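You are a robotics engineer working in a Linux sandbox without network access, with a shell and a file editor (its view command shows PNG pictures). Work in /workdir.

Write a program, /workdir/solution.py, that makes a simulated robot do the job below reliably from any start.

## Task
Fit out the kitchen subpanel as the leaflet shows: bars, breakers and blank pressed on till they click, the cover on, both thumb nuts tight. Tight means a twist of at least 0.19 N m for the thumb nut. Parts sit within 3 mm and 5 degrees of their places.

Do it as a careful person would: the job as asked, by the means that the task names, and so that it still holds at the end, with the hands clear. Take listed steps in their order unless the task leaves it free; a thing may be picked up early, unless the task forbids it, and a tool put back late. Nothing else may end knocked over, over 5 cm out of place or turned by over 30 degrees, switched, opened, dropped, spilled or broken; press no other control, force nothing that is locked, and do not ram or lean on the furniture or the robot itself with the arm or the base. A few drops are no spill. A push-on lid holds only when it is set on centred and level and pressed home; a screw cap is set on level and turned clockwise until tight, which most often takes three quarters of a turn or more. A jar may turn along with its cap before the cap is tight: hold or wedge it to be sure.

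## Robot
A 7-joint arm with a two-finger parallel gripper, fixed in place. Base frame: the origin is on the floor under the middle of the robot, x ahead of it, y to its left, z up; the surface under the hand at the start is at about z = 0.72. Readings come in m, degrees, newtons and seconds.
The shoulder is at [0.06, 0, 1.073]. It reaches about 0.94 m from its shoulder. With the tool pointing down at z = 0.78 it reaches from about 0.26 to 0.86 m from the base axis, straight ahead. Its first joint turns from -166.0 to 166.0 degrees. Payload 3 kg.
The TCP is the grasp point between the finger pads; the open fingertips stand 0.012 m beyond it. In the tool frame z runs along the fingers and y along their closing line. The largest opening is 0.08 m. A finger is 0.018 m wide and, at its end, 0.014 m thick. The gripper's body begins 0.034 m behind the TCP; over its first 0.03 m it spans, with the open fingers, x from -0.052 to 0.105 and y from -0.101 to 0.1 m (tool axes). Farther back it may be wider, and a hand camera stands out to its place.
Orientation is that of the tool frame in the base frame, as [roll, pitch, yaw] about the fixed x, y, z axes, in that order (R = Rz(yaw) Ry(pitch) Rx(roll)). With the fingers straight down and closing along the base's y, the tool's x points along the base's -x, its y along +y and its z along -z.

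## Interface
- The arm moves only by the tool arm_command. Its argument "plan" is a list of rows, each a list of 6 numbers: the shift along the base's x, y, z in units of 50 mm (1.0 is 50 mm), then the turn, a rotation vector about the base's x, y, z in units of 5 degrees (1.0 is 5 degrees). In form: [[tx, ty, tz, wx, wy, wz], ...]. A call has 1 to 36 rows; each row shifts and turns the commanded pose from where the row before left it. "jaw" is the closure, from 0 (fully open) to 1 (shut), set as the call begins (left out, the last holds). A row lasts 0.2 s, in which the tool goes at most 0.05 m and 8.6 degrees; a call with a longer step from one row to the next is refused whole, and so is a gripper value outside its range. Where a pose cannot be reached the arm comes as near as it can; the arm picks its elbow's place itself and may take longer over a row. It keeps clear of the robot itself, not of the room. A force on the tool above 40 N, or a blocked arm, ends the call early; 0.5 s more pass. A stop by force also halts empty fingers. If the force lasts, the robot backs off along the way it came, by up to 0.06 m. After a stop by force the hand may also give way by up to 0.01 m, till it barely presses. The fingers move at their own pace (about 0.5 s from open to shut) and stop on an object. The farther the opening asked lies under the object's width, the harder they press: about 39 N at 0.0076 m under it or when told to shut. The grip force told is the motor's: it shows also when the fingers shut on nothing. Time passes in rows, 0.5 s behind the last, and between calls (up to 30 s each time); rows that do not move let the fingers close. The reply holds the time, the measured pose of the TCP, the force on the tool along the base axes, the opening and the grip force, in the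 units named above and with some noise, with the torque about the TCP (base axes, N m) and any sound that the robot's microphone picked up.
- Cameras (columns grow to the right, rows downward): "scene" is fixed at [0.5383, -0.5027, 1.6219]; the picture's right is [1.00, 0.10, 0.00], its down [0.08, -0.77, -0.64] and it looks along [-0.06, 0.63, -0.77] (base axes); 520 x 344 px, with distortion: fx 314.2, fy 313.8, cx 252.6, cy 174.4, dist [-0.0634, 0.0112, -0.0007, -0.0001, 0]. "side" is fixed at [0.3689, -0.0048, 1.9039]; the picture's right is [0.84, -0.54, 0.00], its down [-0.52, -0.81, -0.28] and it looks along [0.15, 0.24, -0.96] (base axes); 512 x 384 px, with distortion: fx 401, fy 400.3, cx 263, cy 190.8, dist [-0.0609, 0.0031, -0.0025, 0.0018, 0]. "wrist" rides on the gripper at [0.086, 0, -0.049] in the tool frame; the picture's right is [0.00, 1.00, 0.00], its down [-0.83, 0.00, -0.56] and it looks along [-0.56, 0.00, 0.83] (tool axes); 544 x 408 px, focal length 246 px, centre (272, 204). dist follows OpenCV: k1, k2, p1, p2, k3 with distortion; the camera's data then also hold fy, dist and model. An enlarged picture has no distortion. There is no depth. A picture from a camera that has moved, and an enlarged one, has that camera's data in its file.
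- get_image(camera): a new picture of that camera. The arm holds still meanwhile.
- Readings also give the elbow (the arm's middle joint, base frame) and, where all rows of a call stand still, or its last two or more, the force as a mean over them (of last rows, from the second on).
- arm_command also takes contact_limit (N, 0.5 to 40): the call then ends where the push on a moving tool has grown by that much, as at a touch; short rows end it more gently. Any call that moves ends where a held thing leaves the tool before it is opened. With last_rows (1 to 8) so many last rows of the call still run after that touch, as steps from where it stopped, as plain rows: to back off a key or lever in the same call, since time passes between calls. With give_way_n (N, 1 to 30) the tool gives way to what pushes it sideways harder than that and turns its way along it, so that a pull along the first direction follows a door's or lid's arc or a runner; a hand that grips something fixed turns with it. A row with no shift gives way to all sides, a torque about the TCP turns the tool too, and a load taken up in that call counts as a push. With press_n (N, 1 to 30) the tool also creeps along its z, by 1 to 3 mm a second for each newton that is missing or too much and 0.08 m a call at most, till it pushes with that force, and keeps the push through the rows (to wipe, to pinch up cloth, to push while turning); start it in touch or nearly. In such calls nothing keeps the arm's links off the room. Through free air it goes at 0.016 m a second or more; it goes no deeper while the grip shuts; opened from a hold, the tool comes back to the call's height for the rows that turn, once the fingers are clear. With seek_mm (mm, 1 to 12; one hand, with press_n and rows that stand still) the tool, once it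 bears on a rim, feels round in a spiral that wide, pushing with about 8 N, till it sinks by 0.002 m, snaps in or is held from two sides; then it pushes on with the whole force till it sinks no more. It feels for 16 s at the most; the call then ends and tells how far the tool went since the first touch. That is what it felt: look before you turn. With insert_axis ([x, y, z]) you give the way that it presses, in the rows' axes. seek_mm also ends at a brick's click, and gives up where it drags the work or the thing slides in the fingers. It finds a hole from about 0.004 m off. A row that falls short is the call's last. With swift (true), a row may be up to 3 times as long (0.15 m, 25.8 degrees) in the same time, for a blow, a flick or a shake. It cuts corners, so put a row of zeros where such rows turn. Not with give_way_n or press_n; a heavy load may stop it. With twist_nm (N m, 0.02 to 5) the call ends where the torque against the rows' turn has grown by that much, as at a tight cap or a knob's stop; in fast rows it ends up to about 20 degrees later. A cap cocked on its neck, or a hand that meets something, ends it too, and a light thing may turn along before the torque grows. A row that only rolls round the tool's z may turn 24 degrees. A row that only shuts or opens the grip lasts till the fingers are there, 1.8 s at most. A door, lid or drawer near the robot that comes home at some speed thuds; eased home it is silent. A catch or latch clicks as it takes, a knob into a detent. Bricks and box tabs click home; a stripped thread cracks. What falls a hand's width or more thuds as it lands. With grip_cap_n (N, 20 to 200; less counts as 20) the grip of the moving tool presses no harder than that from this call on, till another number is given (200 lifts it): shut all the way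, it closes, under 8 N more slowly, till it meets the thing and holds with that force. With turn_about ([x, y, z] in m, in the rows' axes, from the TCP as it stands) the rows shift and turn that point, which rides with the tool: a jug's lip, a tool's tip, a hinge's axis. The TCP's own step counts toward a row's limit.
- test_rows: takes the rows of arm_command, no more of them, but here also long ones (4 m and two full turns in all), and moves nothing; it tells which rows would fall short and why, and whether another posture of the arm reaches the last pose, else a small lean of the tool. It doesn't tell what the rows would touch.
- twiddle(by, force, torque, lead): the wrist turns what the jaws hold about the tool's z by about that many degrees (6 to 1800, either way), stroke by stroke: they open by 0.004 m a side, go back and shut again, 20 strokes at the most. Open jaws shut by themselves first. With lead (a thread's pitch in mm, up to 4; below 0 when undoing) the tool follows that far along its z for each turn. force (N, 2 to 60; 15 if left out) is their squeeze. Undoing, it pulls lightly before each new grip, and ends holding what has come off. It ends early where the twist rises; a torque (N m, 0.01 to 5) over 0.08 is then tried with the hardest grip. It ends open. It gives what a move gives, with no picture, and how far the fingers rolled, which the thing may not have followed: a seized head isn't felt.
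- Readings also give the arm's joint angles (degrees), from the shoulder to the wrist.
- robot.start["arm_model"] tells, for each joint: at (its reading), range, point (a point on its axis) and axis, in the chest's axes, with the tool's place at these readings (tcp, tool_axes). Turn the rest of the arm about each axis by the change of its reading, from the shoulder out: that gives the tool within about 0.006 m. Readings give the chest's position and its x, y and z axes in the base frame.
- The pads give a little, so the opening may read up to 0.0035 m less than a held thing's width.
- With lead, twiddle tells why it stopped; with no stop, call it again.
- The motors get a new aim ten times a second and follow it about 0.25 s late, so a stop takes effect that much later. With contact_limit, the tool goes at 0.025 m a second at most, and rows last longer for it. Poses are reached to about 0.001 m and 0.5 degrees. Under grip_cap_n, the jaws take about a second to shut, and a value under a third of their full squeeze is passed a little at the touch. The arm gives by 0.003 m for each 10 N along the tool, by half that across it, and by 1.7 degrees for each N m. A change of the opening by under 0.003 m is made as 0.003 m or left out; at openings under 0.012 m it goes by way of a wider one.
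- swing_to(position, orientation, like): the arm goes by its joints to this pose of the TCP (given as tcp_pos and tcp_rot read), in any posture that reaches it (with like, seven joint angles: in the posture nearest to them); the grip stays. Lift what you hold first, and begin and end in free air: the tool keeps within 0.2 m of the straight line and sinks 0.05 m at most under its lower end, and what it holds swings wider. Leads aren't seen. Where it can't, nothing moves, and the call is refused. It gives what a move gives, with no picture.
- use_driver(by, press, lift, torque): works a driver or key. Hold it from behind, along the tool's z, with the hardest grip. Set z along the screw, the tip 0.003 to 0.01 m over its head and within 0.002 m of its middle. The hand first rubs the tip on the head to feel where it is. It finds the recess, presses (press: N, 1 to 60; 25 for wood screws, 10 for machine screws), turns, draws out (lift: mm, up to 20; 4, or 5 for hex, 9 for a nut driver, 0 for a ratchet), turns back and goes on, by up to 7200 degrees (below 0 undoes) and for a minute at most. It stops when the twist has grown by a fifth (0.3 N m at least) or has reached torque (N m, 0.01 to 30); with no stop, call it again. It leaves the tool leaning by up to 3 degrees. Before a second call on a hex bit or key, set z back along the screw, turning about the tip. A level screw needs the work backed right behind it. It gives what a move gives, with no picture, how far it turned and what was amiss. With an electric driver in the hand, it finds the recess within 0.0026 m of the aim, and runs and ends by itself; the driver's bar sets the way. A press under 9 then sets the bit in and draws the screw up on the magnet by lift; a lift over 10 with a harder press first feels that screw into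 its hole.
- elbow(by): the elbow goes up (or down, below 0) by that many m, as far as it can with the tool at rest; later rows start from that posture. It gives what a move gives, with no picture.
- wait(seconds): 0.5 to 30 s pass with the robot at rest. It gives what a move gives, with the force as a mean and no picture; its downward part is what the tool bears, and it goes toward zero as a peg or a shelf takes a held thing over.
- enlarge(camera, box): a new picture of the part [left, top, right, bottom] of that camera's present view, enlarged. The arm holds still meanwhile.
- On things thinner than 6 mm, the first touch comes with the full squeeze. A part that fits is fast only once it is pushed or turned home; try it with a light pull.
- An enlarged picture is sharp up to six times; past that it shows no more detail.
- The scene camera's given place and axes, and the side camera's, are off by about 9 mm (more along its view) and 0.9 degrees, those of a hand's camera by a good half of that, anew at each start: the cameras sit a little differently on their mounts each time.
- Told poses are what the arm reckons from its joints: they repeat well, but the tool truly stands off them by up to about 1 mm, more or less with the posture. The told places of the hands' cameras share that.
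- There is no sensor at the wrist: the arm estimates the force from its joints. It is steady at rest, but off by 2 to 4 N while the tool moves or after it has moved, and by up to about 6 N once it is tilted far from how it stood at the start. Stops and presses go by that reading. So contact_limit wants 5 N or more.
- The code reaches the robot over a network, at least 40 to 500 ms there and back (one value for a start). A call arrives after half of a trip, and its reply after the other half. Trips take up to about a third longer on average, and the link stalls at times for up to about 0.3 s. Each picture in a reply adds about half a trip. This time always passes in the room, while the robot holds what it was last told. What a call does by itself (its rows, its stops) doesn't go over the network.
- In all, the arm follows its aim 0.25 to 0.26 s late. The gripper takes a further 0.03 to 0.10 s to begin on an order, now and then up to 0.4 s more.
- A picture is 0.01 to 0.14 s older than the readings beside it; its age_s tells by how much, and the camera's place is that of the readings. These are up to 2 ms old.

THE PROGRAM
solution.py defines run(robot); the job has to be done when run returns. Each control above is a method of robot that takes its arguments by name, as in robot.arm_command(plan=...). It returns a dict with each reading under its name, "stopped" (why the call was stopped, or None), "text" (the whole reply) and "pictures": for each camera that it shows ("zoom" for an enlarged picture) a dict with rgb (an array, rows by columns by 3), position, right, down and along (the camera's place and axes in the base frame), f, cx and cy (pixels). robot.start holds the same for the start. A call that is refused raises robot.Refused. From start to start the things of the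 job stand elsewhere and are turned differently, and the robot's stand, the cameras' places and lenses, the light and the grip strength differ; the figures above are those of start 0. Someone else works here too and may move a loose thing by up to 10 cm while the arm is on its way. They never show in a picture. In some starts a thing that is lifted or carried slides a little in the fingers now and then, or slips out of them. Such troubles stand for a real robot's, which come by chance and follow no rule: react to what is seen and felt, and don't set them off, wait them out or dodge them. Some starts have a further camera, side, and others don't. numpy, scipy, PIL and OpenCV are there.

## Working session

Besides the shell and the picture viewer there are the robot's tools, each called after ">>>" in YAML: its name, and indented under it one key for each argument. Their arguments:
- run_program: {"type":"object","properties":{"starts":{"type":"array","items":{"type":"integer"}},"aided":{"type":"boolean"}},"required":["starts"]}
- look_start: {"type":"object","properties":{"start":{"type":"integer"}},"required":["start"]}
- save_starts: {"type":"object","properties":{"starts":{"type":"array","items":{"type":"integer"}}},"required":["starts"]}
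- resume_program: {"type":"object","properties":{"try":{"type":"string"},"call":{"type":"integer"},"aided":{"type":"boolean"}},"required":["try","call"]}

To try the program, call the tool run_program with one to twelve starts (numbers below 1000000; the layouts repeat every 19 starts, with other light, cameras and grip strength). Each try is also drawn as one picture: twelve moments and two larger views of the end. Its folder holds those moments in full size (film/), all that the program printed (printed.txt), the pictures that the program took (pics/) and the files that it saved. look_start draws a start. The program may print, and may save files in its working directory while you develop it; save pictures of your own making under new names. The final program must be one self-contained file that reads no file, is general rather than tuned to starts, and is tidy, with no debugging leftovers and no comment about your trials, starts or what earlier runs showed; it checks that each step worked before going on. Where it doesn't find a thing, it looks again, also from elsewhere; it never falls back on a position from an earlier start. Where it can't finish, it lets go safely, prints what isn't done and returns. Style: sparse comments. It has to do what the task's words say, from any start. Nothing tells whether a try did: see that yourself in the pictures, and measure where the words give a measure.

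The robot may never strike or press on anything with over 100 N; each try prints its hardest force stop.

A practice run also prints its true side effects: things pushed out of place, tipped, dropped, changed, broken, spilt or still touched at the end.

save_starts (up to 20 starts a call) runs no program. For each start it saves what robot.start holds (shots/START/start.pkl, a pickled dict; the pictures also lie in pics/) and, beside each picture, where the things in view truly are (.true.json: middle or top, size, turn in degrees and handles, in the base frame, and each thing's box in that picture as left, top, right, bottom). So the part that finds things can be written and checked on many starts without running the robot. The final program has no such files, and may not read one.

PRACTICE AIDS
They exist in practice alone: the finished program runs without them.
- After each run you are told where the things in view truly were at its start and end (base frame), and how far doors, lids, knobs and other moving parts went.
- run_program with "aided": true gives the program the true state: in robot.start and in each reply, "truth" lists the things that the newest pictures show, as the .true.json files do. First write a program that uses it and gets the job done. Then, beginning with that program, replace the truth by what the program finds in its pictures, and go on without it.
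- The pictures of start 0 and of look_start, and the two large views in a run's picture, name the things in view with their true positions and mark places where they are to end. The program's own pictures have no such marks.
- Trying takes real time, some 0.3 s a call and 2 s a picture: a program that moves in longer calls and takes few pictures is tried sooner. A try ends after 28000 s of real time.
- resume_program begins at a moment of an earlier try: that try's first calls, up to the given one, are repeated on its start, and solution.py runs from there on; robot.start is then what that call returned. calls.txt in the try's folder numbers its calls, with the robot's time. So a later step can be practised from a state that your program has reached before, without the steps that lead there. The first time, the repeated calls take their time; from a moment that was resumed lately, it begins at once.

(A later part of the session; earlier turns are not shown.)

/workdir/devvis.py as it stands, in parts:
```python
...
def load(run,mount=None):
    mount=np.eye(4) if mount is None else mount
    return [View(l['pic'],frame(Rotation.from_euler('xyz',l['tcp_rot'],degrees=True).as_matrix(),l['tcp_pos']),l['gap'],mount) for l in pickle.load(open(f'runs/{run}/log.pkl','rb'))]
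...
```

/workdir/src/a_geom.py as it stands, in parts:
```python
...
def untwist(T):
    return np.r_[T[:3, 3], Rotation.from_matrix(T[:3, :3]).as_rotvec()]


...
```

View /workdir/start0/pics/000_side.png

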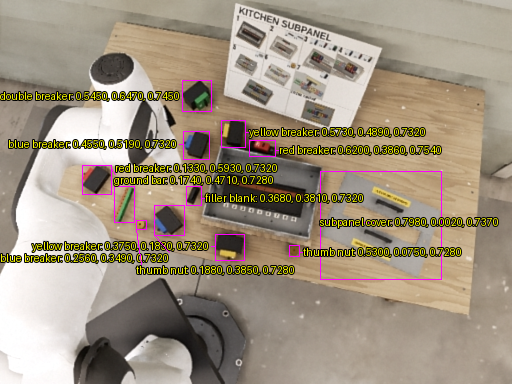

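```bash
cd /workdir && cat shots/0/pics/000_side.true.json | python3 -c "
import json,sys
d=json.load(sys.stdin)
print(d.keys())
for t in d['things']: print(t)
"; python3 -c "
import pickle
d=pickle.load(open('shots/0/start.pkl','rb'))
for k,v in d.items():
    if k!='pictures': print(k,v)
"; cat dims2.py | head -80; ls runs runs/008_start0; cat runs/008_start0/calls.txt | head
```

```text
dict_keys(['time_s', 'things'])
{'name': 'subpanel cover', 'centre': [0.798, 0.002, 0.737], 'size': [0.31, 0.22, 0.035], 'yaw': -57.0, 'tilt': 0, 'foot_top_z': [0.72, 0.755], 'box': [320, 171, 441, 279]}
{'name': 'neutral bar', 'centre': [0.277, 0.646, 0.728], 'size': [0.11, 0.016, 0.021], 'yaw': -178.0, 'tilt': 99, 'foot_top_z': [0.718, 0.737]}
{'name': 'ground bar', 'centre': [0.174, 0.471, 0.728], 'size': [0.11, 0.016, 0.021], 'yaw': -140.0, 'tilt': 99, 'foot_top_z': [0.718, 0.737], 'box': [114, 186, 134, 222]}
{'name': 'double breaker', 'centre': [0.545, 0.647, 0.745], 'size': [0.051, 0.076, 0.069], 'yaw': -55.0, 'tilt': 90, 'foot_top_z': [0.72, 0.771], 'box': [182, 80, 211, 111]}
{'name': 'red breaker', 'centre': [0.62, 0.386, 0.754], 'size': [0.025, 0.076, 0.069], 'yaw': 37.0, 'tilt': 0, 'foot_top_z': [0.72, 0.789], 'box': [249, 140, 275, 156]}
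{'name': 'blue breaker', 'centre': [0.455, 0.519, 0.732], 'size': [0.025, 0.076, 0.069], 'yaw': 157.0, 'tilt': 90, 'foot_top_z': [0.72, 0.745], 'box': [183, 131, 209, 159]}
{'name': 'yellow breaker', 'centre': [0.375, 0.183, 0.732], 'size': [0.025, 0.076, 0.069], 'yaw': -106.0, 'tilt': 90, 'foot_top_z': [0.72, 0.745], 'box': [215, 234, 244, 260]}
{'name': 'yellow breaker', 'centre': [0.573, 0.489, 0.732], 'size': [0.025, 0.076, 0.069], 'yaw': 165.0, 'tilt': 90, 'foot_top_z': [0.72, 0.745], 'box': [221, 120, 245, 147]}
{'name': 'red breaker', 'centre': [0.133, 0.593, 0.732], 'size': [0.025, 0.076, 0.069], 'yaw': 142.0, 'tilt': 90, 'foot_top_z': [0.72, 0.745], 'box': [82, 165, 111, 194]}
{'name': 'blue breaker', 'centre': [0.256, 0.349, 0.732], 'size': [0.025, 0.076, 0.069], 'yaw': -147.0, 'tilt': 90, 'foot_top_z': [0.72, 0.745], 'box': [154, 205, 184, 235]}
{'name': 'thumb nut', 'centre': [0.188, 0.385, 0.728], 'size': [0.027, 0.027, 0.016], 'yaw': 110.0, 'tilt': 0, 'foot_top_z': [0.72, 0.736], 'box': [136, 220, 146, 229]}
{'name': 'thumb nut', 'centre': [0.53, 0.075, 0.728], 'size': [0.027, 0.027, 0.016], 'yaw': -146.0, 'tilt': 0, 'foot_top_z': [0.72, 0.736], 'box': [289, 245, 299, 256]}
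{'name': 'filler blank', 'centre': [0.368, 0.381, 0.732], 'size': [0.024, 0.056, 0.024], 'yaw': 126.0, 'tilt': 0, 'foot_top_z': [0.72, 0.743], 'box': [186, 186, 201, 205]}
stopped None
text t: 0.0
tcp_pos: [0.3662, 0.4234, 1.0747]
tcp_rot: [-179.9, 0.0, -180.0]
wrist_force: [0.0, 0.0, 0.0]
wrist_torque: [0.0, 0.0, 0.0]
finger_gap: 0.08
grip_force: 0.0
joint angles: [53.8, -4.3, 0.3, 123.1, -0.1, 61.3, 54.2]
elbow: [0.094, 0.0469, 1.3941]
chest position: [-0.0001, -0.0001, 1.0729]
chest axes: [[1.0, -0.0002, 0.0], [0.0002, 1.0, 0.0], [0.0, 0.0, 1.0]]
t 0.0
tcp_pos [0.3662, 0.4234, 1.0747]
tcp_rot [-179.9, 0.0, -180.0]
wrist_force [0.0, 0.0, 0.0]
wrist_torque [0.0, 0.0, 0.0]
finger_gap 0.08
grip_force 0.0
joint angles [53.8, -4.3, 0.3, 123.1, -0.1, 61.3, 54.2]
elbow [0.094, 0.0469, 1.3941]
chest position [-0.0001, -0.0001, 1.0729]
chest axes [[1.0, -0.0002, 0.0], [0.0002, 1.0, 0.0], [0.0, 0.0, 1.0]]
arm_model {'at': [53.83, -4.32, 0.32, 123.1, -0.06, 61.26, 54.2], 'range': [[-164.0, 164.0], [-99.0, 99.0], [-164.0, 164.0], [6.0, 174.0], [-164.0, 164.0], [-33.0, 179.0], [-209.0, 119.0]], 'point': [[0.06, 0.0, 0.0], [0.06, 0.0, 0.0], [0.046, -0.0192, 0.3151], [0.0941, 0.0475, 0.3213], [0.3146, 0.3524, 0.2087], [0.3146, 0.3524, 0.2087], [0.3661, 0.4236, 0.1017]], 'axis': [[0.0, 0.0, 1.0], [-0.8072, 0.5902, 0.0], [-0.0444, -0.0608, 0.9972], [-0.8105, 0.5857, -0.0004], [0.5135, 0.7103, -0.4815], [-0.8108, 0.5853, -0.0013], [0.0006, -0.0014, -1.0]], 'slides': [False, False, False, False, False, False, False], 'tcp': [0.3662, 0.4235, 0.0017], 'tool_axes': [[-1.0, 0.0004, -0.0006], [0.0004, 1.0, -0.0014], [0.0006, -0.0014, -1.0]]}
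exec(open('dims.py').read().split("if __name__")[0])
m0,TP=pickle.load(open('cal0.pkl','rb')); mount[:]=m0
V=views('004_start0'); W=views('008_start0'); C=views('005_start0')
def panel2(p):
    g=lambda k:p[k]
    X,Y,t,H,F=g('X'),g('Y'),g('t'),g('H'),g('F')
    S=[box(X,(-Y,-Y+t),(F,H),outlined=False),box(X,(Y-t,Y),(F,H),outlined=False),box((-X,-X+t),Y,(F,H),outlined=False),box((X-t,X),Y,(F,H),outlined=False)]
    S+=[box(g('kx'),g('ky'),(F,g('kz')),outlined=False)]
    S+=[box(g('kx'),(g('ky')-2,g('ky')),(F,g('rz'))),box(g('kx'),(-g('ky'),-g('ky')+2),(F,g('rz')))]
    S+=[prism(s*g('sx'),0,(F,g('pz')),g('pr')) for s in(-1,1)]+[prism(s*g('sx'),0,(g('pz')-1,g('sz')),g('sr')) for s in(-1,1)]
    S+=[prism(a*g('nx'),b*g('ny'),(F,g('nz')),g('nr')) for a in(-1,1) for b in(-1,1)]
    S+=[box((i*g('pitch')-g('st'),i*g('pitch')+g('st')),(g('sy0'),g('sy1')),(g('kz'),g('stz'))) for i in range(-4,5)]
    M=[rectangle(X,Y,H),rectangle(X-t,Y-t,H),rectangle(g('cx'),(g('cy0'),g('cy1')),g('cz'))]
    M+=[rectangle((i*g('pitch')-g('lw'),i*g('pitch')+g('lw')),(g('ly0'),g('ly1')),F+.2) for i in range(-4,5)]
    return Shape(S,M,step=2)
P=dict(X=155,Y=110,t=4,H=66,F=13,kx=121.3,ky=43.6,kz=18.4,rz=22,sx=138,pz=64.5,pr=7,sz=78,sr=3,nx=40,ny=72,nz=19,nr=3,pitch=25.8,st=0.8,sy0=13.6,sy1=26.4,stz=27.5,cx=116.4,cy0=13.7,cy1=26.7,cz=19,lw=7.2,ly0=-58.3,ly1=-44.5)
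sh=dimfit(panel2,P,[[V[2:9]+W[:15],TP]],slack(10,0.01,0.01,5),cal=True,reaches=(2,1,.6,.4))
def breaker(p):
    w,l,c=p['w'],p['l'],p['c']
    return Shape([box(w,l,(0,p['h'])),taper([(p['nw'],p['nl'],p['h']-1),(p['nw'],p['nl'],p['nh']-c),(p['nw']-c,p['nl']-c,p['nh'])]),box(p['tw'],(p['t0'],p['t1']),(p['nh']-1,p['th']))],step=1)
def place(sh,c,yaw,rests,vs):
    best=None
    for r in rests:
        for a in (range(0,360,10) if len(rests)>1 else (0,180)):
            T=shift(*c)@spin(EZ,yaw+a)@r@shift(*-sh.centre)
            T,q=fit(vs,sh,T,slack(5,1,.3,4),reaches=(3,2,1))
            if best is None or q>best[1]: best=T,q,a
    print('placed',best[1:]); return [vs,best[0]]
B=dict(w=12.6,l=38,h=45,nw=12.6,nl=23,nh=61,c=1.3,tw=4.5,t0=-9,t1=-2,th=69)
sh=breaker(B); side=[spin(EY,90),spin(EY,-90)]
jobs=[place(sh,[.62,.386,.7545],37,[np.eye(4)],V[6:9]),place(sh,[.256,.349,.7326],-147,side,V[12:15]),place(sh,[.375,.183,.7326],-106,side,W[17:20])]
sh=dimfit(breaker,B,jobs,slack(10,10,.1,5),reaches=(2,1,.6,.4)); ims=[draw(j[0][k],[(sh,j[1])]) for j,k in zip(jobs,(1,0,1))]
B.update(w=25.5,nw=25.5,tw=17.5); sh=breaker(B)
jobs=[place(sh,[.545,.647,.7455],-55,side,V[9:12])]; sh=dimfit(breaker,B,jobs,slack(10,10,.1,5),reaches=(2,1,.6,.4)); ims+=[draw(V[10],[(sh,jobs[0][1])])]
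def bar(p):
    M=[circle(s*p['hx'],0,0,p['hr'])[::-1] for s in(-1,1)]
    for i in range(-4,5):
        c=circle(i*p['pitch'],p['wz'],0,p['wr'],8)
        M+=[np.c_[c[:,0],np.full(8,-p['mw']),c[:,1]],np.c_[c[:,0],np.full(8,p['mw']),c[:,1]][::-1]]
    return Shape([box(p['l'],p['w'],(0,p['h'])),box(p['ml'],p['mw'],(p['h']-1,p['mh']))],M,step=1)
B=dict(l=55,w=8,h=8,ml=52,mw=6,mh=19.5,hx=40,hr=3.4,pitch=11,wz=13.5,wr=1.9); sh=bar(B)
jobs=[place(sh,[.277,.646,.728],-178,[spin(EX,99)],V[15:18]),place(sh,[.174,.471,.728],-140,[spin(EX,99)],V[18:21])]
sh=dimfit(bar,B,jobs,slack(10,10,3,5),reaches=(2,1,.6,.4)); ims+=[draw(j[0][0],[(sh,j[1])]) for j in jobs]
def blank(p): return Shape([box(p['pw'],p['pl'],(0,p['z0']+.5)),box(p['w'],p['l'],(p['z0'],p['z1'])),box(p['rw'],p['rl'],(p['z1']-.5,p['h']))],step=1)
B=dict(pw=11.5,pl=22.5,z0=5,w=12,l=28,z1=7.5,rw=5,rl=17,h=23.5); sh=blank(B)
jobs=[place(sh,[.368,.381,.732],126,[np.eye(4)],V[21:24]+[W[16]])]; sh=dimfit(blank,B,jobs,slack(10,.1,.1,5),reaches=(2,1,.6,.4)); ims+=[draw(V[23],[(sh,jobs[0][1])])]
def nut(p): return Shape([prism(0,0,(0,p['h']),p['r'])],[circle(0,0,p['h'],p['hr'])],step=1)
B=dict(h=16,r=13.5,hr=3.3); sh=nut(B); jobs=[[V[24:27],shift(.188,.385,.72)@spin(EZ,110)]]; sh=dimfit(nut,B,jobs,slack(10,2,.1,15),reaches=(2,1,.6,.4)); ims+=[draw(V[25],[(sh,jobs[0][1])])]
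def cover(p):
    t=p['t']; S=[box(p['hl'],(s*p['hy']-p['hw'],s*p['hy']+p['hw']),(p['h0'],p['h1'])) for s in(-1,1)]+[prism(a*p['px'],s*p['hy'],(t,p['h0']+1),p['pr']) for s in(-1,1) for a in(-1,1)]
    M=[rectangle(p['X'],p['Y'],t),rectangle(p['wx'],p['wy'],t)]+[circle(s*p['hx'],0,t,p['hr']) for s in(-1,1)]+[rectangle(p['lx'],(s*p['ly']-p['lw'],s*p['ly']+p['lw']),t) for s in(-1,1)]
    return Shape(S,M,step=2)
B=dict(t=2.5,X=155,Y=110,wx=117,wy=24,hx=138,hr=4,lx=60,ly=83,lw=10,hl=42,hy=48,hw=4.5,h0=24,h1=35,px=35,pr=4); sh=cover(B)
jobs=[[C[:3]+W[20:22],shift(.798,.002,.72)@spin(EZ,-57)]]; sh=dimfit(cover,B,jobs,slack(10,.1,.1,5),reaches=(6,4,3,2,1,.6)); ims+=[draw(W[20],[(sh,jobs[0][1])])]
mont(ims,'v/a.png',3,0.55)
runs:
002_start1
003_start0
004_start0
005_start0
006_start0
007_start10
007_start17
007_start3
007_start7
008_start0

runs/008_start0:
calls.txt
film
film.png
log.pkl
pics
printed.txt
solution.py
1 1.7 s arm_command
2 3.6 s arm_command
3 3.7 s enlarge
4 6.8 s arm_command
5 6.9 s enlarge
6 10.0 s arm_command
7 10.1 s enlarge
8 13.4 s arm_command
9 13.6 s enlarge
10 18.8 s arm_command
```

```bash
cd /workdir && python3 -c "
import pickle,numpy as np
for r in ['004_start0','005_start0','008_start0']:
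    for l in pickle.load(open(f'runs/{r}/log.pkl','rb')):
        print(l['tag'],l['tcp_pos'],l['tcp_rot'],l['q'])
" | head -70; python3 -c "
import pickle,numpy as np
for s in range(19):
    d=pickle.load(open(f'/workdir/shots/{s}/start.pkl','rb')); print(s,d['tcp_pos'],d['tcp_rot'],d['chest position'],d['chest axes'][0],list(d['pictures']), d['pictures']['scene']['position'].__class__, np.round(d['pictures']['scene']['position'],2))
"
```

```text
first [0.366, 0.3998, 1.0699] [180.0, 0.0, -180.0] [52.9, -7.4, -0.3, 127.3, -0.1, 60.1, 52.7]
panel [0.5211, 0.2706, 1.0146] [179.8, -24.9, -150.1] [39.8, 16.2, -10.5, 103.1, 2.8, 85.9, -1.6]
panelz [0.5211, 0.2706, 1.0146] [179.8, -24.9, -150.1] [39.8, 16.2, -10.5, 103.1, 2.8, 85.9, -1.6]
panelz [0.4199, 0.2123, 0.9892] [-179.6, -0.2, -150.0] [39.8, -15.8, -9.3, 148.8, -4.0, 47.0, 3.6]
panelz [0.4467, 0.3585, 0.9892] [180.0, 0.4, 129.9] [39.6, 2.3, 3.4, 128.7, -0.7, 49.1, 93.5]
panelz [0.5601, 0.1612, 0.9899] [179.9, 0.1, -69.7] [23.7, 2.0, -5.9, 128.8, 0.3, 49.3, -92.7]
red [0.5562, 0.4365, 0.9648] [180.0, -0.3, 141.4] [53.5, 26.1, -14.0, 99.2, 7.8, 55.7, 75.1]
red [0.5696, 0.3215, 0.9649] [179.8, 0.1, -127.7] [35.4, 16.0, -3.3, 113.8, 1.5, 50.2, -21.1]
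red [0.6744, 0.3257, 0.9649] [-179.8, 0.0, -47.9] [23.5, 31.6, 5.4, 89.6, -3.2, 58.8, -102.4]
dbl [0.466, 0.6258, 0.9446] [-179.9, -0.2, -165.5] [61.2, 43.6, -6.0, 72.5, 4.6, 64.4, 40.3]
dbl [0.5035, 0.5753, 0.9454] [179.7, 0.1, -119.8] [52.4, 38.9, -0.1, 80.3, 0.4, 60.7, -8.1]
dbl [0.5591, 0.5664, 0.945] [-180.0, 0.0, -80.1] [44.4, 45.6, 6.3, 69.0, -4.9, 65.6, -49.0]
blue [0.1783, 0.3709, 0.9313] [180.0, 0.1, 163.4] [64.2, -13.4, 8.7, 157.0, 3.2, 36.2, 86.6]
blue [0.2339, 0.2702, 0.931] [180.0, 0.0, -105.6] [71.4, -27.1, -17.1, 168.6, -12.6, 38.1, -8.4]
blue [0.329, 0.3138, 0.9325] [-179.9, -0.1, -26.5] [87.5, -12.0, -39.6, 152.6, -12.8, 37.3, -94.7]
nbar [0.1946, 0.65, 0.9281] [-180.0, 0.0, 176.4] [105.6, 32.9, -31.5, 99.2, 20.6, 53.8, 69.5]
nbar [0.2721, 0.5639, 0.9291] [-179.9, 0.1, -93.0] [89.7, 20.5, -21.2, 114.9, 10.1, 46.3, -24.4]
nbar [0.3572, 0.6275, 0.9269] [179.7, 0.1, -13.1] [70.5, 34.4, -7.0, 90.9, 4.9, 55.3, -105.0]
gbar [0.0928, 0.4722, 0.9276] [-179.9, 0.0, 179.4] [106.5, 0.6, -20.5, 141.7, 0.3, 37.9, 86.4]
gbar [0.1734, 0.3888, 0.9277] [-179.9, 0.0, -89.9] [106.2, -11.9, -34.0, 154.2, -11.4, 36.2, -8.1]
gbar [0.2545, 0.4573, 0.9274] [-179.9, -0.2, -10.2] [111.8, 5.5, -44.6, 137.4, 5.9, 38.7, -107.0]
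blank [0.2881, 0.419, 0.931] [179.8, -0.2, 140.6] [-21.4, 98.8, 101.4, 133.9, -88.6, 103.9, -208.8]
blank [0.287, 0.4189, 0.932] [179.7, 0.2, 140.6] [-21.2, 98.3, 101.4, 133.9, -88.5, 104.1, -208.5]
blank [0.4365, 0.335, 0.9312] [180.0, 0.3, -33.8] [-40.6, 74.2, 93.8, 129.3, -75.1, 82.8, -57.9]
nut [0.1066, 0.3931, 0.9278] [-179.8, -0.3, 173.9] [-30.6, 29.6, 109.2, 153.3, -40.6, 45.3, 118.5]
nut [0.1798, 0.3029, 0.9271] [179.9, 0.2, -96.0] [-50.0, 57.6, 108.9, 162.9, -62.3, 64.2, 28.1]
nut [0.2677, 0.3625, 0.9278] [-179.9, 0.1, -15.8] [-36.8, 65.9, 97.5, 145.8, -70.1, 74.1, -56.3]
cover [0.7383, 0.0017, 1.0393] [-179.7, -15.1, 180.0] [17.1, 39.2, -25.9, 67.4, 14.2, 91.9, -7.2]
cover [0.7091, -0.0722, 0.9781] [179.7, 0.2, -139.9] [14.3, 25.1, -23.6, 100.4, 12.1, 57.0, -54.0]
cover [0.724, 0.089, 0.9794] [-179.8, -0.1, 129.6] [36.5, 30.5, -34.3, 95.3, 19.3, 60.3, 46.6]
hand [0.5002, -0.0492, 1.0505] [-179.8, 40.1, -89.9] [25.5, -12.3, -44.3, 134.5, 31.4, 70.6, -122.3]
fing [0.5002, -0.0492, 1.0505] [-179.8, 40.1, -89.9] [25.5, -12.3, -44.3, 134.5, 31.4, 70.6, -122.3]
hand [0.5006, -0.0504, 1.0501] [139.8, -0.1, 179.9] [16.6, -10.4, -36.1, 134.1, 33.5, 72.1, -33.9]
fing [0.5006, -0.0504, 1.0501] [139.8, -0.1, 179.9] [16.6, -10.4, -36.1, 134.1, 33.5, 72.1, -33.9]
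hand [0.4991, -0.0504, 1.0501] [-179.9, -40.2, 90.0] [9.1, -9.8, -29.0, 134.1, 34.6, 72.8, 55.1]
fing [0.4991, -0.0504, 1.0501] [-179.9, -40.2, 90.0] [9.1, -9.8, -29.0, 134.1, 34.6, 72.8, 55.1]
fing [0.4991, -0.0504, 1.0502] [179.9, -40.2, 90.2] [9.1, -9.8, -29.1, 134.1, 34.6, 72.9, 54.9]
closed [0.4991, -0.0504, 1.0502] [179.9, -40.2, 90.2] [9.1, -9.8, -29.1, 134.1, 34.6, 72.9, 54.9]
half [0.4991, -0.0504, 1.0502] [179.9, -40.2, 90.2] [9.1, -9.8, -29.1, 134.1, 34.6, 72.9, 54.9]
stab [0.4802, 0.3601, 0.859] [-179.7, 0.0, 135.2] [49.1, 20.3, -8.3, 126.4, 5.1, 33.8, 81.9]
stab [0.5815, 0.1714, 0.8542] [180.0, 15.2, -134.5] [-0.7, 19.2, 18.1, 136.4, 7.7, 12.2, -37.1]
rail [0.3937, 0.352, 0.8645] [180.0, 10.1, 134.9] [68.6, 11.7, -20.0, 139.9, -12.1, 30.4, 104.6]
rail [0.5448, 0.2599, 0.8653] [-180.0, 9.7, 45.6] [98.5, 98.9, -95.0, 113.4, 87.7, 102.9, 118.7]
pin [0.5339, 0.3071, 0.847] [-180.0, 9.8, -134.7] [107.0, 72.5, -79.1, 123.8, 90.1, 66.6, -62.3]
pin [0.6337, 0.2943, 0.855] [-179.9, -19.9, -134.6] [76.3, 79.0, -78.1, 80.9, 62.4, 93.7, -47.1]
pin [0.5397, 0.1627, 0.8536] [-179.9, 0.1, -44.8] [96.1, 60.5, -78.1, 130.1, 73.2, 63.0, -162.1]
pin [0.4481, 0.2541, 0.8539] [179.6, 0.2, 135.0] [119.2, 72.3, -84.1, 137.7, 82.3, 72.8, 28.5]
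stud [0.5864, 0.1629, 0.8847] [-179.6, 19.6, -179.4] [101.4, 76.2, -83.4, 131.7, 94.5, 59.0, -33.3]
stud [0.4459, 0.3106, 0.8895] [179.9, 15.2, -90.1] [120.6, 66.5, -88.0, 137.1, 90.1, 76.0, -107.8]
all [0.5511, 0.2665, 0.9559] [-179.7, -25.1, -135.1] [90.9, 74.4, -89.8, 97.1, 54.6, 103.4, -52.9]
all [0.5763, 0.228, 0.9511] [180.0, -9.9, -44.2] [102.2, 62.2, -87.2, 120.7, 61.4, 65.5, -148.4]
all [0.5224, 0.2826, 0.9509] [179.7, -9.8, 104.8] [-46.6, 98.7, 102.4, 122.9, -86.1, 96.4, -208.6]
all [0.521, 0.2825, 0.9512] [179.8, -9.7, 104.8] [-46.7, 98.5, 102.4, 123.1, -85.8, 96.4, -208.5]
blank [0.5195, 0.2833, 0.9513] [179.3, -9.6, 105.4] [-46.8, 98.4, 102.3, 123.5, -86.2, 96.2, -208.8]
blank [0.3951, 0.3339, 0.8376] [-179.9, 15.3, -60.3] [-46.0, 77.6, 79.1, 137.5, -81.0, 60.4, -32.8]
blank [0.3053, 0.3449, 0.8272] [-179.9, 24.9, -150.0] [-41.2, 78.0, 79.3, 155.5, -120.5, 73.7, 91.0]
yel [0.3429, 0.1639, 0.8646] [179.9, 0.0, -149.5] [9.7, -11.5, 23.9, 169.1, 12.9, 22.0, -9.3]
yel [0.3648, 0.1243, 0.8572] [-179.9, 10.0, -100.1] [26.7, -8.9, -1.7, 170.4, 32.4, 14.8, -86.0]
yel [0.384, 0.1785, 0.8702] [-179.9, -19.8, 149.7] [13.2, -1.0, 11.0, 153.1, 24.4, 42.5, 34.2]
cov [0.7002, -0.0656, 0.8792] [-179.9, 14.5, -150.1] [-13.5, 27.1, 7.2, 115.3, 12.1, 26.7, -47.6]
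cov [0.7424, 0.017, 0.8985] [179.7, 0.1, 135.1] [12.9, 35.0, -13.4, 95.5, 10.1, 50.4, 40.3]
0 [0.3662, 0.4234, 1.0747] [-179.9, 0.0, -180.0] [-0.0001, -0.0001, 1.0729] [1.0, -0.0002, 0.0] ['scene', 'wrist', 'side'] <class 'numpy.ndarray'> [ 0.54 -0.5   1.62]
1 [0.4787, -0.1778, 1.0819] [-180.0, -0.1, -180.0] [-0.0001, 0.0002, 1.0731] [1.0, 0.0, 0.0] ['scene', 'wrist', 'side'] <class 'numpy.ndarray'> [0.08 0.85 1.5 ]
2 [0.335, 0.4385, 1.0545] [-180.0, 0.0, 180.0] [-0.0, -0.0, 1.0729] [1.0, 0.0, 0.0] ['scene', 'wrist', 'side'] <class 'numpy.ndarray'> [ 0.15 -0.42  1.74]
3 [0.2548, -0.2943, 1.0544] [-179.9, 0.0, -180.0] [0.0, 0.0001, 1.0729] [1.0, 0.0, 0.0] ['scene', 'wrist', 'side'] <class 'numpy.ndarray'> [0.78 0.41 1.55]
4 [0.3417, 0.443, 1.0425] [-179.9, -0.1, 179.9] [0.0, -0.0001, 1.0732] [1.0, 0.0, 0.0] ['scene', 'wrist', 'side'] <class 'numpy.ndarray'> [ 0.08 -0.52  1.98]
5 [0.236, 0.5065, 1.0797] [-180.0, 0.0, 180.0] [0.0002, -0.0, 1.073] [1.0, 0.0, 0.0] ['scene', 'wrist', 'side'] <class 'numpy.ndarray'> [ 0.44 -0.31  1.67]
6 [0.1737, 0.4753, 1.0211] [180.0, 0.0, 180.0] [0.0, -0.0001, 1.0732] [1.0, -0.0002, 0.0] ['scene', 'wrist', 'side'] <class 'numpy.ndarray'> [ 0.97 -0.93  1.59]
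7 [0.4698, 0.203, 1.0832] [-180.0, 0.0, 179.9] [-0.0001, -0.0003, 1.0729] [1.0, -0.0002, 0.0] ['scene', 'wrist', 'side'] <class 'numpy.ndarray'> [-0.18  0.39  1.62]
8 [0.1079, 0.4898, 1.0675] [-180.0, 0.0, -179.9] [-0.0001, -0.0001, 1.073] [1.0, 0.0, 0.0] ['scene', 'wrist', 'side'] <class 'numpy.ndarray'> [ 0.84 -0.72  1.77]
9 [0.3959, 0.3956, 1.0111] [180.0, 0.0, 179.9] [0.0001, 0.0001, 1.073] [1.0, -0.0002, 0.0] ['scene', 'wrist', 'side'] <class 'numpy.ndarray'> [ 0.83 -0.63  1.96]
10 [0.2189, 0.4819, 1.0432] [-180.0, 0.0, -180.0] [0.0, -0.0001, 1.0731] [1.0, -0.0002, 0.0] ['scene', 'wrist', 'side'] <class 'numpy.ndarray'> [ 0.71 -0.44  1.42]
11 [0.0884, 0.4884, 1.0629] [-180.0, 0.0, 179.9] [0.0001, -0.0002, 1.0729] [1.0, -0.0002, 0.0] ['scene', 'wrist', 'side'] <class 'numpy.ndarray'> [ 0.55 -0.55  1.52]
12 [0.4106, 0.2308, 1.0709] [-180.0, 0.0, -180.0] [0.0, 0.0001, 1.0731] [1.0, -0.0002, 0.0] ['scene', 'wrist', 'side'] <class 'numpy.ndarray'> [-0.4   0.4   1.52]
13 [0.5331, 0.0247, 1.0528] [180.0, 0.1, 180.0] [0.0, -0.0002, 1.073] [1.0, -0.0002, 0.0] ['scene', 'wrist', 'side'] <class 'numpy.ndarray'> [-0.29  0.58  1.56]
14 [0.4983, -0.132, 1.0942] [180.0, 0.0, 180.0] [0.0001, -0.0001, 1.073] [1.0, 0.0, 0.0] ['scene', 'wrist', 'side'] <class 'numpy.ndarray'> [0.64 0.87 1.75]
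15 [0.3424, 0.4426, 1.0564] [-180.0, 0.0, 179.9] [0.0001, -0.0001, 1.073] [1.0, 0.0, 0.0] ['scene', 'wrist', 'side'] <class 'numpy.ndarray'> [0.3  0.99 1.41]
16 [0.0851, 0.527, 1.0184] [-180.0, 0.0, 180.0] [-0.0001, -0.0002, 1.073] [1.0, 0.0, 0.0] ['scene', 'wrist', 'side'] <class 'numpy.ndarray'> [ 0.47 -0.37  1.47]
17 [0.3766, -0.0626, 1.0746] [180.0, 0.0, 180.0] [-0.0, -0.0001, 1.0731] [1.0, 0.0, 0.0] ['scene', 'wrist', 'side'] <class 'numpy.ndarray'> [-0.46  1.2   1.79]
18 [0.3742, 0.4166, 1.011] [180.0, 0.0, 179.9] [-0.0001, -0.0001, 1.0728] [1.0, 0.0, 0.0] ['scene', 'wrist', 'side'] <class 'numpy.ndarray'> [ 0.09 -0.72  1.58]
```

```bash
cd /workdir && cat dims.py; cat show.py mont.py; python3 - <<'E'
exec(open('devvis.py').read())
m,TP=pickle.load(open('cal0.pkl','rb')); print(untwist(m)*[1e3,1e3,1e3,57.3,57.3,57.3],TP)
E
```

```text
exec(open('src/a_geom.py').read()); exec(open('src/c_fit.py').read())
import pickle
from mont import mont
Shape.fringe=0
FING=Shape([box(10.5,(-1,15.5),(-9,13)),taper([(11,(6,16),-8),(11,(0,27),-30),(11,(0,27),-40)])]); FING.fringe=0.001
def fingers(tool,gap): return [(FING,tool@spin(EZ,a)@shift(y=gap/2)) for a in (0,180)]
mount=np.eye(4)
def views(run):
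    return [View(l['pic'],frame(Rotation.from_euler('xyz',l['tcp_rot'],degrees=True).as_matrix(),l['tcp_pos']),l['gap'],mount) for l in pickle.load(open(f'runs/{run}/log.pkl','rb'))]
def draw(v,items,s=2):
    im=cv2.resize(v.rgb.astype(np.uint8)[:,:,::-1],None,fx=s,fy=s,interpolation=cv2.INTER_CUBIC)
    for sh,T in items:
        e=Edges(v,sh,T,[])
        if len(e.index)<3: continue
        for p in v.project(apply(T,sh.points[e.index])): cv2.circle(im,tuple(((p+0.5)*s*8-4).astype(int)),6,(255,255,0),-1,cv2.LINE_AA,3)
    return im
def dimfit(make,P,jobs,loose,reaches=(3,2,1,0.6,0.5,0.4),cal=False,fixed=()):
    """jobs: list of [views,T]"""
    keys=[k for k in P if k not in fixed]; P0=dict(P)
    for k in keys: P[k]+=np.random.uniform(-.05,.05)
    for reach in reaches:
      for it in range(3):
        sh=make(P); D=[]
        for k in keys:
            for h in (0.004,-0.004):
                s2=make({**P,k:P[k]+h})
                if len(s2.points)==len(sh.points): break
            D.append((s2.points-sh.points)/h)
        D=np.array(D); n=len(keys); NV=sum(len(j[0]) for j in jobs); N0=n+6+6*len(jobs); N=N0+6*NV; iv=0
        H=np.zeros((N,N)); g=np.zeros(N)
        H[range(n),range(n)]=1; g[:n]=[P0[k]-P[k] for k in keys]
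        H[range(n,n+6),range(n,n+6)]=1/0.005**2 if cal else 1e16
        ag=[]
        for j,job in enumerate(jobs):
            vs,T=job; o=n+6+6*j
            B=np.kron(np.eye(2),T[:3,:3]); H[o:o+6,o:o+6]+=B.T@np.diag(loose**-2.)@B
            for v in vs:
                e=Edges(v,sh,T,[]); e.search(T,reach*MM); m,w,J,C=e.equations(T); ag.append(e.agreement(T).mean())
                A=np.zeros((len(m),N)); A[:,:n]=(D[:,e.index]*J[:,:3]).sum(2).T; A[:,n:n+6]=C; A[:,o:o+6]=J; q=N0+6*iv; iv+=1; A[:,q:q+6]=C
                v.t0=getattr(v,'t0',v.told); pr=np.diag(slack(.6,.6,.1,.1)**-2.)*30; H[q:q+6,q:q+6]+=pr; g[q:q+6]-=pr@untwist(inv(v.t0)@v.told)
                H+=A.T@(A*w[:,None]); g+=A.T@(w*m)
        x=np.linalg.solve(H,g)
        for k,dx in zip(keys,x): P[k]+=dx
        mount[:]=mount@twist(x[n:n+6])
        for iv,v in enumerate(v for j in jobs for v in j[0]): v.told=v.told@twist(x[N0+6*iv:N0+6*iv+6])
        for j,job in enumerate(jobs): job[1]=job[1]@twist(x[n+6+6*j:n+12+6*j])
    print({k:round(float(v),2) for k,v in P.items()},np.round(ag,2)); print('mount',(untwist(mount)*[1e3,1e3,1e3,57.3,57.3,57.3]).round(2))
    if cal: print(np.array([untwist(inv(v.t0)@v.told)*[1e3,1e3,1e3,57.3,57.3,57.3] for j in jobs for v in j[0]]).std(0).round(2))
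    for j in jobs: print('  ',(j[1][:3,3]*1e3).round(2),Rotation.from_matrix(j[1][:3,:3]).as_euler('xyz',degrees=True).round(2))
    return make(P)
def panel(p):
    g=lambda k:p[k]
    X,Y,t,H,F=g('X'),g('Y'),g('t'),g('H'),13
    S=[box(X,(-Y,-Y+t),(F,H),outlined=False),box(X,(Y-t,Y),(F,H),outlined=False),box((-X,-X+t),Y,(F,H),outlined=False),box((X-t,X),Y,(F,H),outlined=False)]
    S+=[box(g('kx'),g('ky'),(F,g('kz')),outlined=False)]
    S+=[box(g('kx'),(g('ky')-g('rt'),g('ky')),(F,g('rz'))),box(g('kx'),(-g('ky'),-g('ky')+g('rt')),(F,g('rz')))]
    S+=[prism(s*g('sx'),0,(F,g('pz')),g('pr')) for s in(-1,1)]+[prism(s*g('sx'),0,(g('pz')-1,g('sz')),g('sr')) for s in(-1,1)]
    S+=[prism(a*g('nx'),b*g('ny'),(F,g('nz')),g('nr'),sides=8) for a in(-1,1) for b in(-1,1)]
    S+=[box((i*g('pitch')-g('st'),i*g('pitch')+g('st')),(g('sy0'),g('sy1')),(g('kz'),g('stz'))) for i in range(-4,5)]
    M=[rectangle(X,Y,H),rectangle(X-t,Y-t,H),rectangle(g('cx'),(g('cy0'),g('cy1')),g('cz'))]
    M+=[rectangle((i*g('pitch')-g('lw'),i*g('pitch')+g('lw')),(g('ly0'),g('ly1')),g('lz')) for i in range(-4,5)]
    return Shape(S,M,step=3)
if __name__=='__main__':
    V=views('004_start0')
    P=dict(X=152.5,Y=108,t=2.5,H=66,kx=121,ky=43,kz=18,rt=3,rz=23,sx=138,pz=66,pr=6,sz=78,sr=3,nx=40,ny=72,nz=20,nr=2.5,pitch=25.8,st=0.8,sy0=14,sy1=26,stz=27,cx=116,cy0=14,cy1=26,cz=19.5,lw=7,ly0=-59,ly1=-46,lz=13.3)
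    mount[:]=twist(np.array([-6.5e-4,0,2.4e-4,-.0123,-.0066,-.0041]))
    jobs=[[V[2:6]+V[6:9],shift(.544,.261,.72)@spin(EZ,-44.42)]]
    sh=dimfit(panel,P,jobs,slack(10,10,1,5),cal=True,fixed=('lz',))
    pickle.dump((mount,jobs[0][1]),open('cal0.pkl','wb'))
    mont([draw(v,[(sh,jobs[0][1])]) for v in V[2:6]],'v/a.png',2,0.85)
import sys,pickle,cv2
from mont import mont
run,out,cols,scale=sys.argv[1:5]
L=pickle.load(open(f'runs/{run}/log.pkl','rb'))
idx=eval(sys.argv[5]) if len(sys.argv)>5 else range(len(L))
ims=[]
for i in idx:
    im=L[i]['pic']['rgb'][:,:,::-1].copy(); cv2.putText(im,f"{i} {L[i]['tag']}",(3,14),0,0.5,(0,255,255),1); ims.append(im)
mont(ims,'v/'+out+'.png',int(cols),float(scale))
import sys,cv2,numpy as np
def mont(files,out,cols=2,scale=1.0):
    ims=[cv2.imread(f) if isinstance(f,str) else f for f in files]
    ims=[cv2.resize(i,None,fx=scale,fy=scale,interpolation=cv2.INTER_CUBIC if scale>1 else cv2.INTER_AREA) for i in ims]
    h=max(i.shape[0] for i in ims); w=max(i.shape[1] for i in ims)
    rows=(len(ims)+cols-1)//cols
    M=np.zeros((rows*h,cols*w,3),np.uint8)
    for k,i in enumerate(ims):
        M[k//cols*h:k//cols*h+i.shape[0],k%cols*w:k%cols*w+i.shape[1]]=i
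    cv2.imwrite(out,M)
if __name__=='__main__':
    mont(sys.argv[4:],sys.argv[1],int(sys.argv[2]),float(sys.argv[3]))
[-0.74332599 -0.31422708 -1.3251612  -0.73027609 -0.38474478 -0.09905484] [[ 7.10834775e-01  7.03358968e-01  2.89667296e-04  5.44217793e-01]
 [-7.03358730e-01  7.10834035e-01  1.21312105e-03  2.60318356e-01]
 [ 6.47354194e-04 -1.06606865e-03  9.99999222e-01  7.20313308e-01]
 [ 0.00000000e+00  0.00000000e+00  0.00000000e+00  1.00000000e+00]]
```

```bash
cd /workdir && python3 show.py 008_start0 a 3 0.8 "0,1,2,3,12,13" && echo ok
```

```text
ok
```

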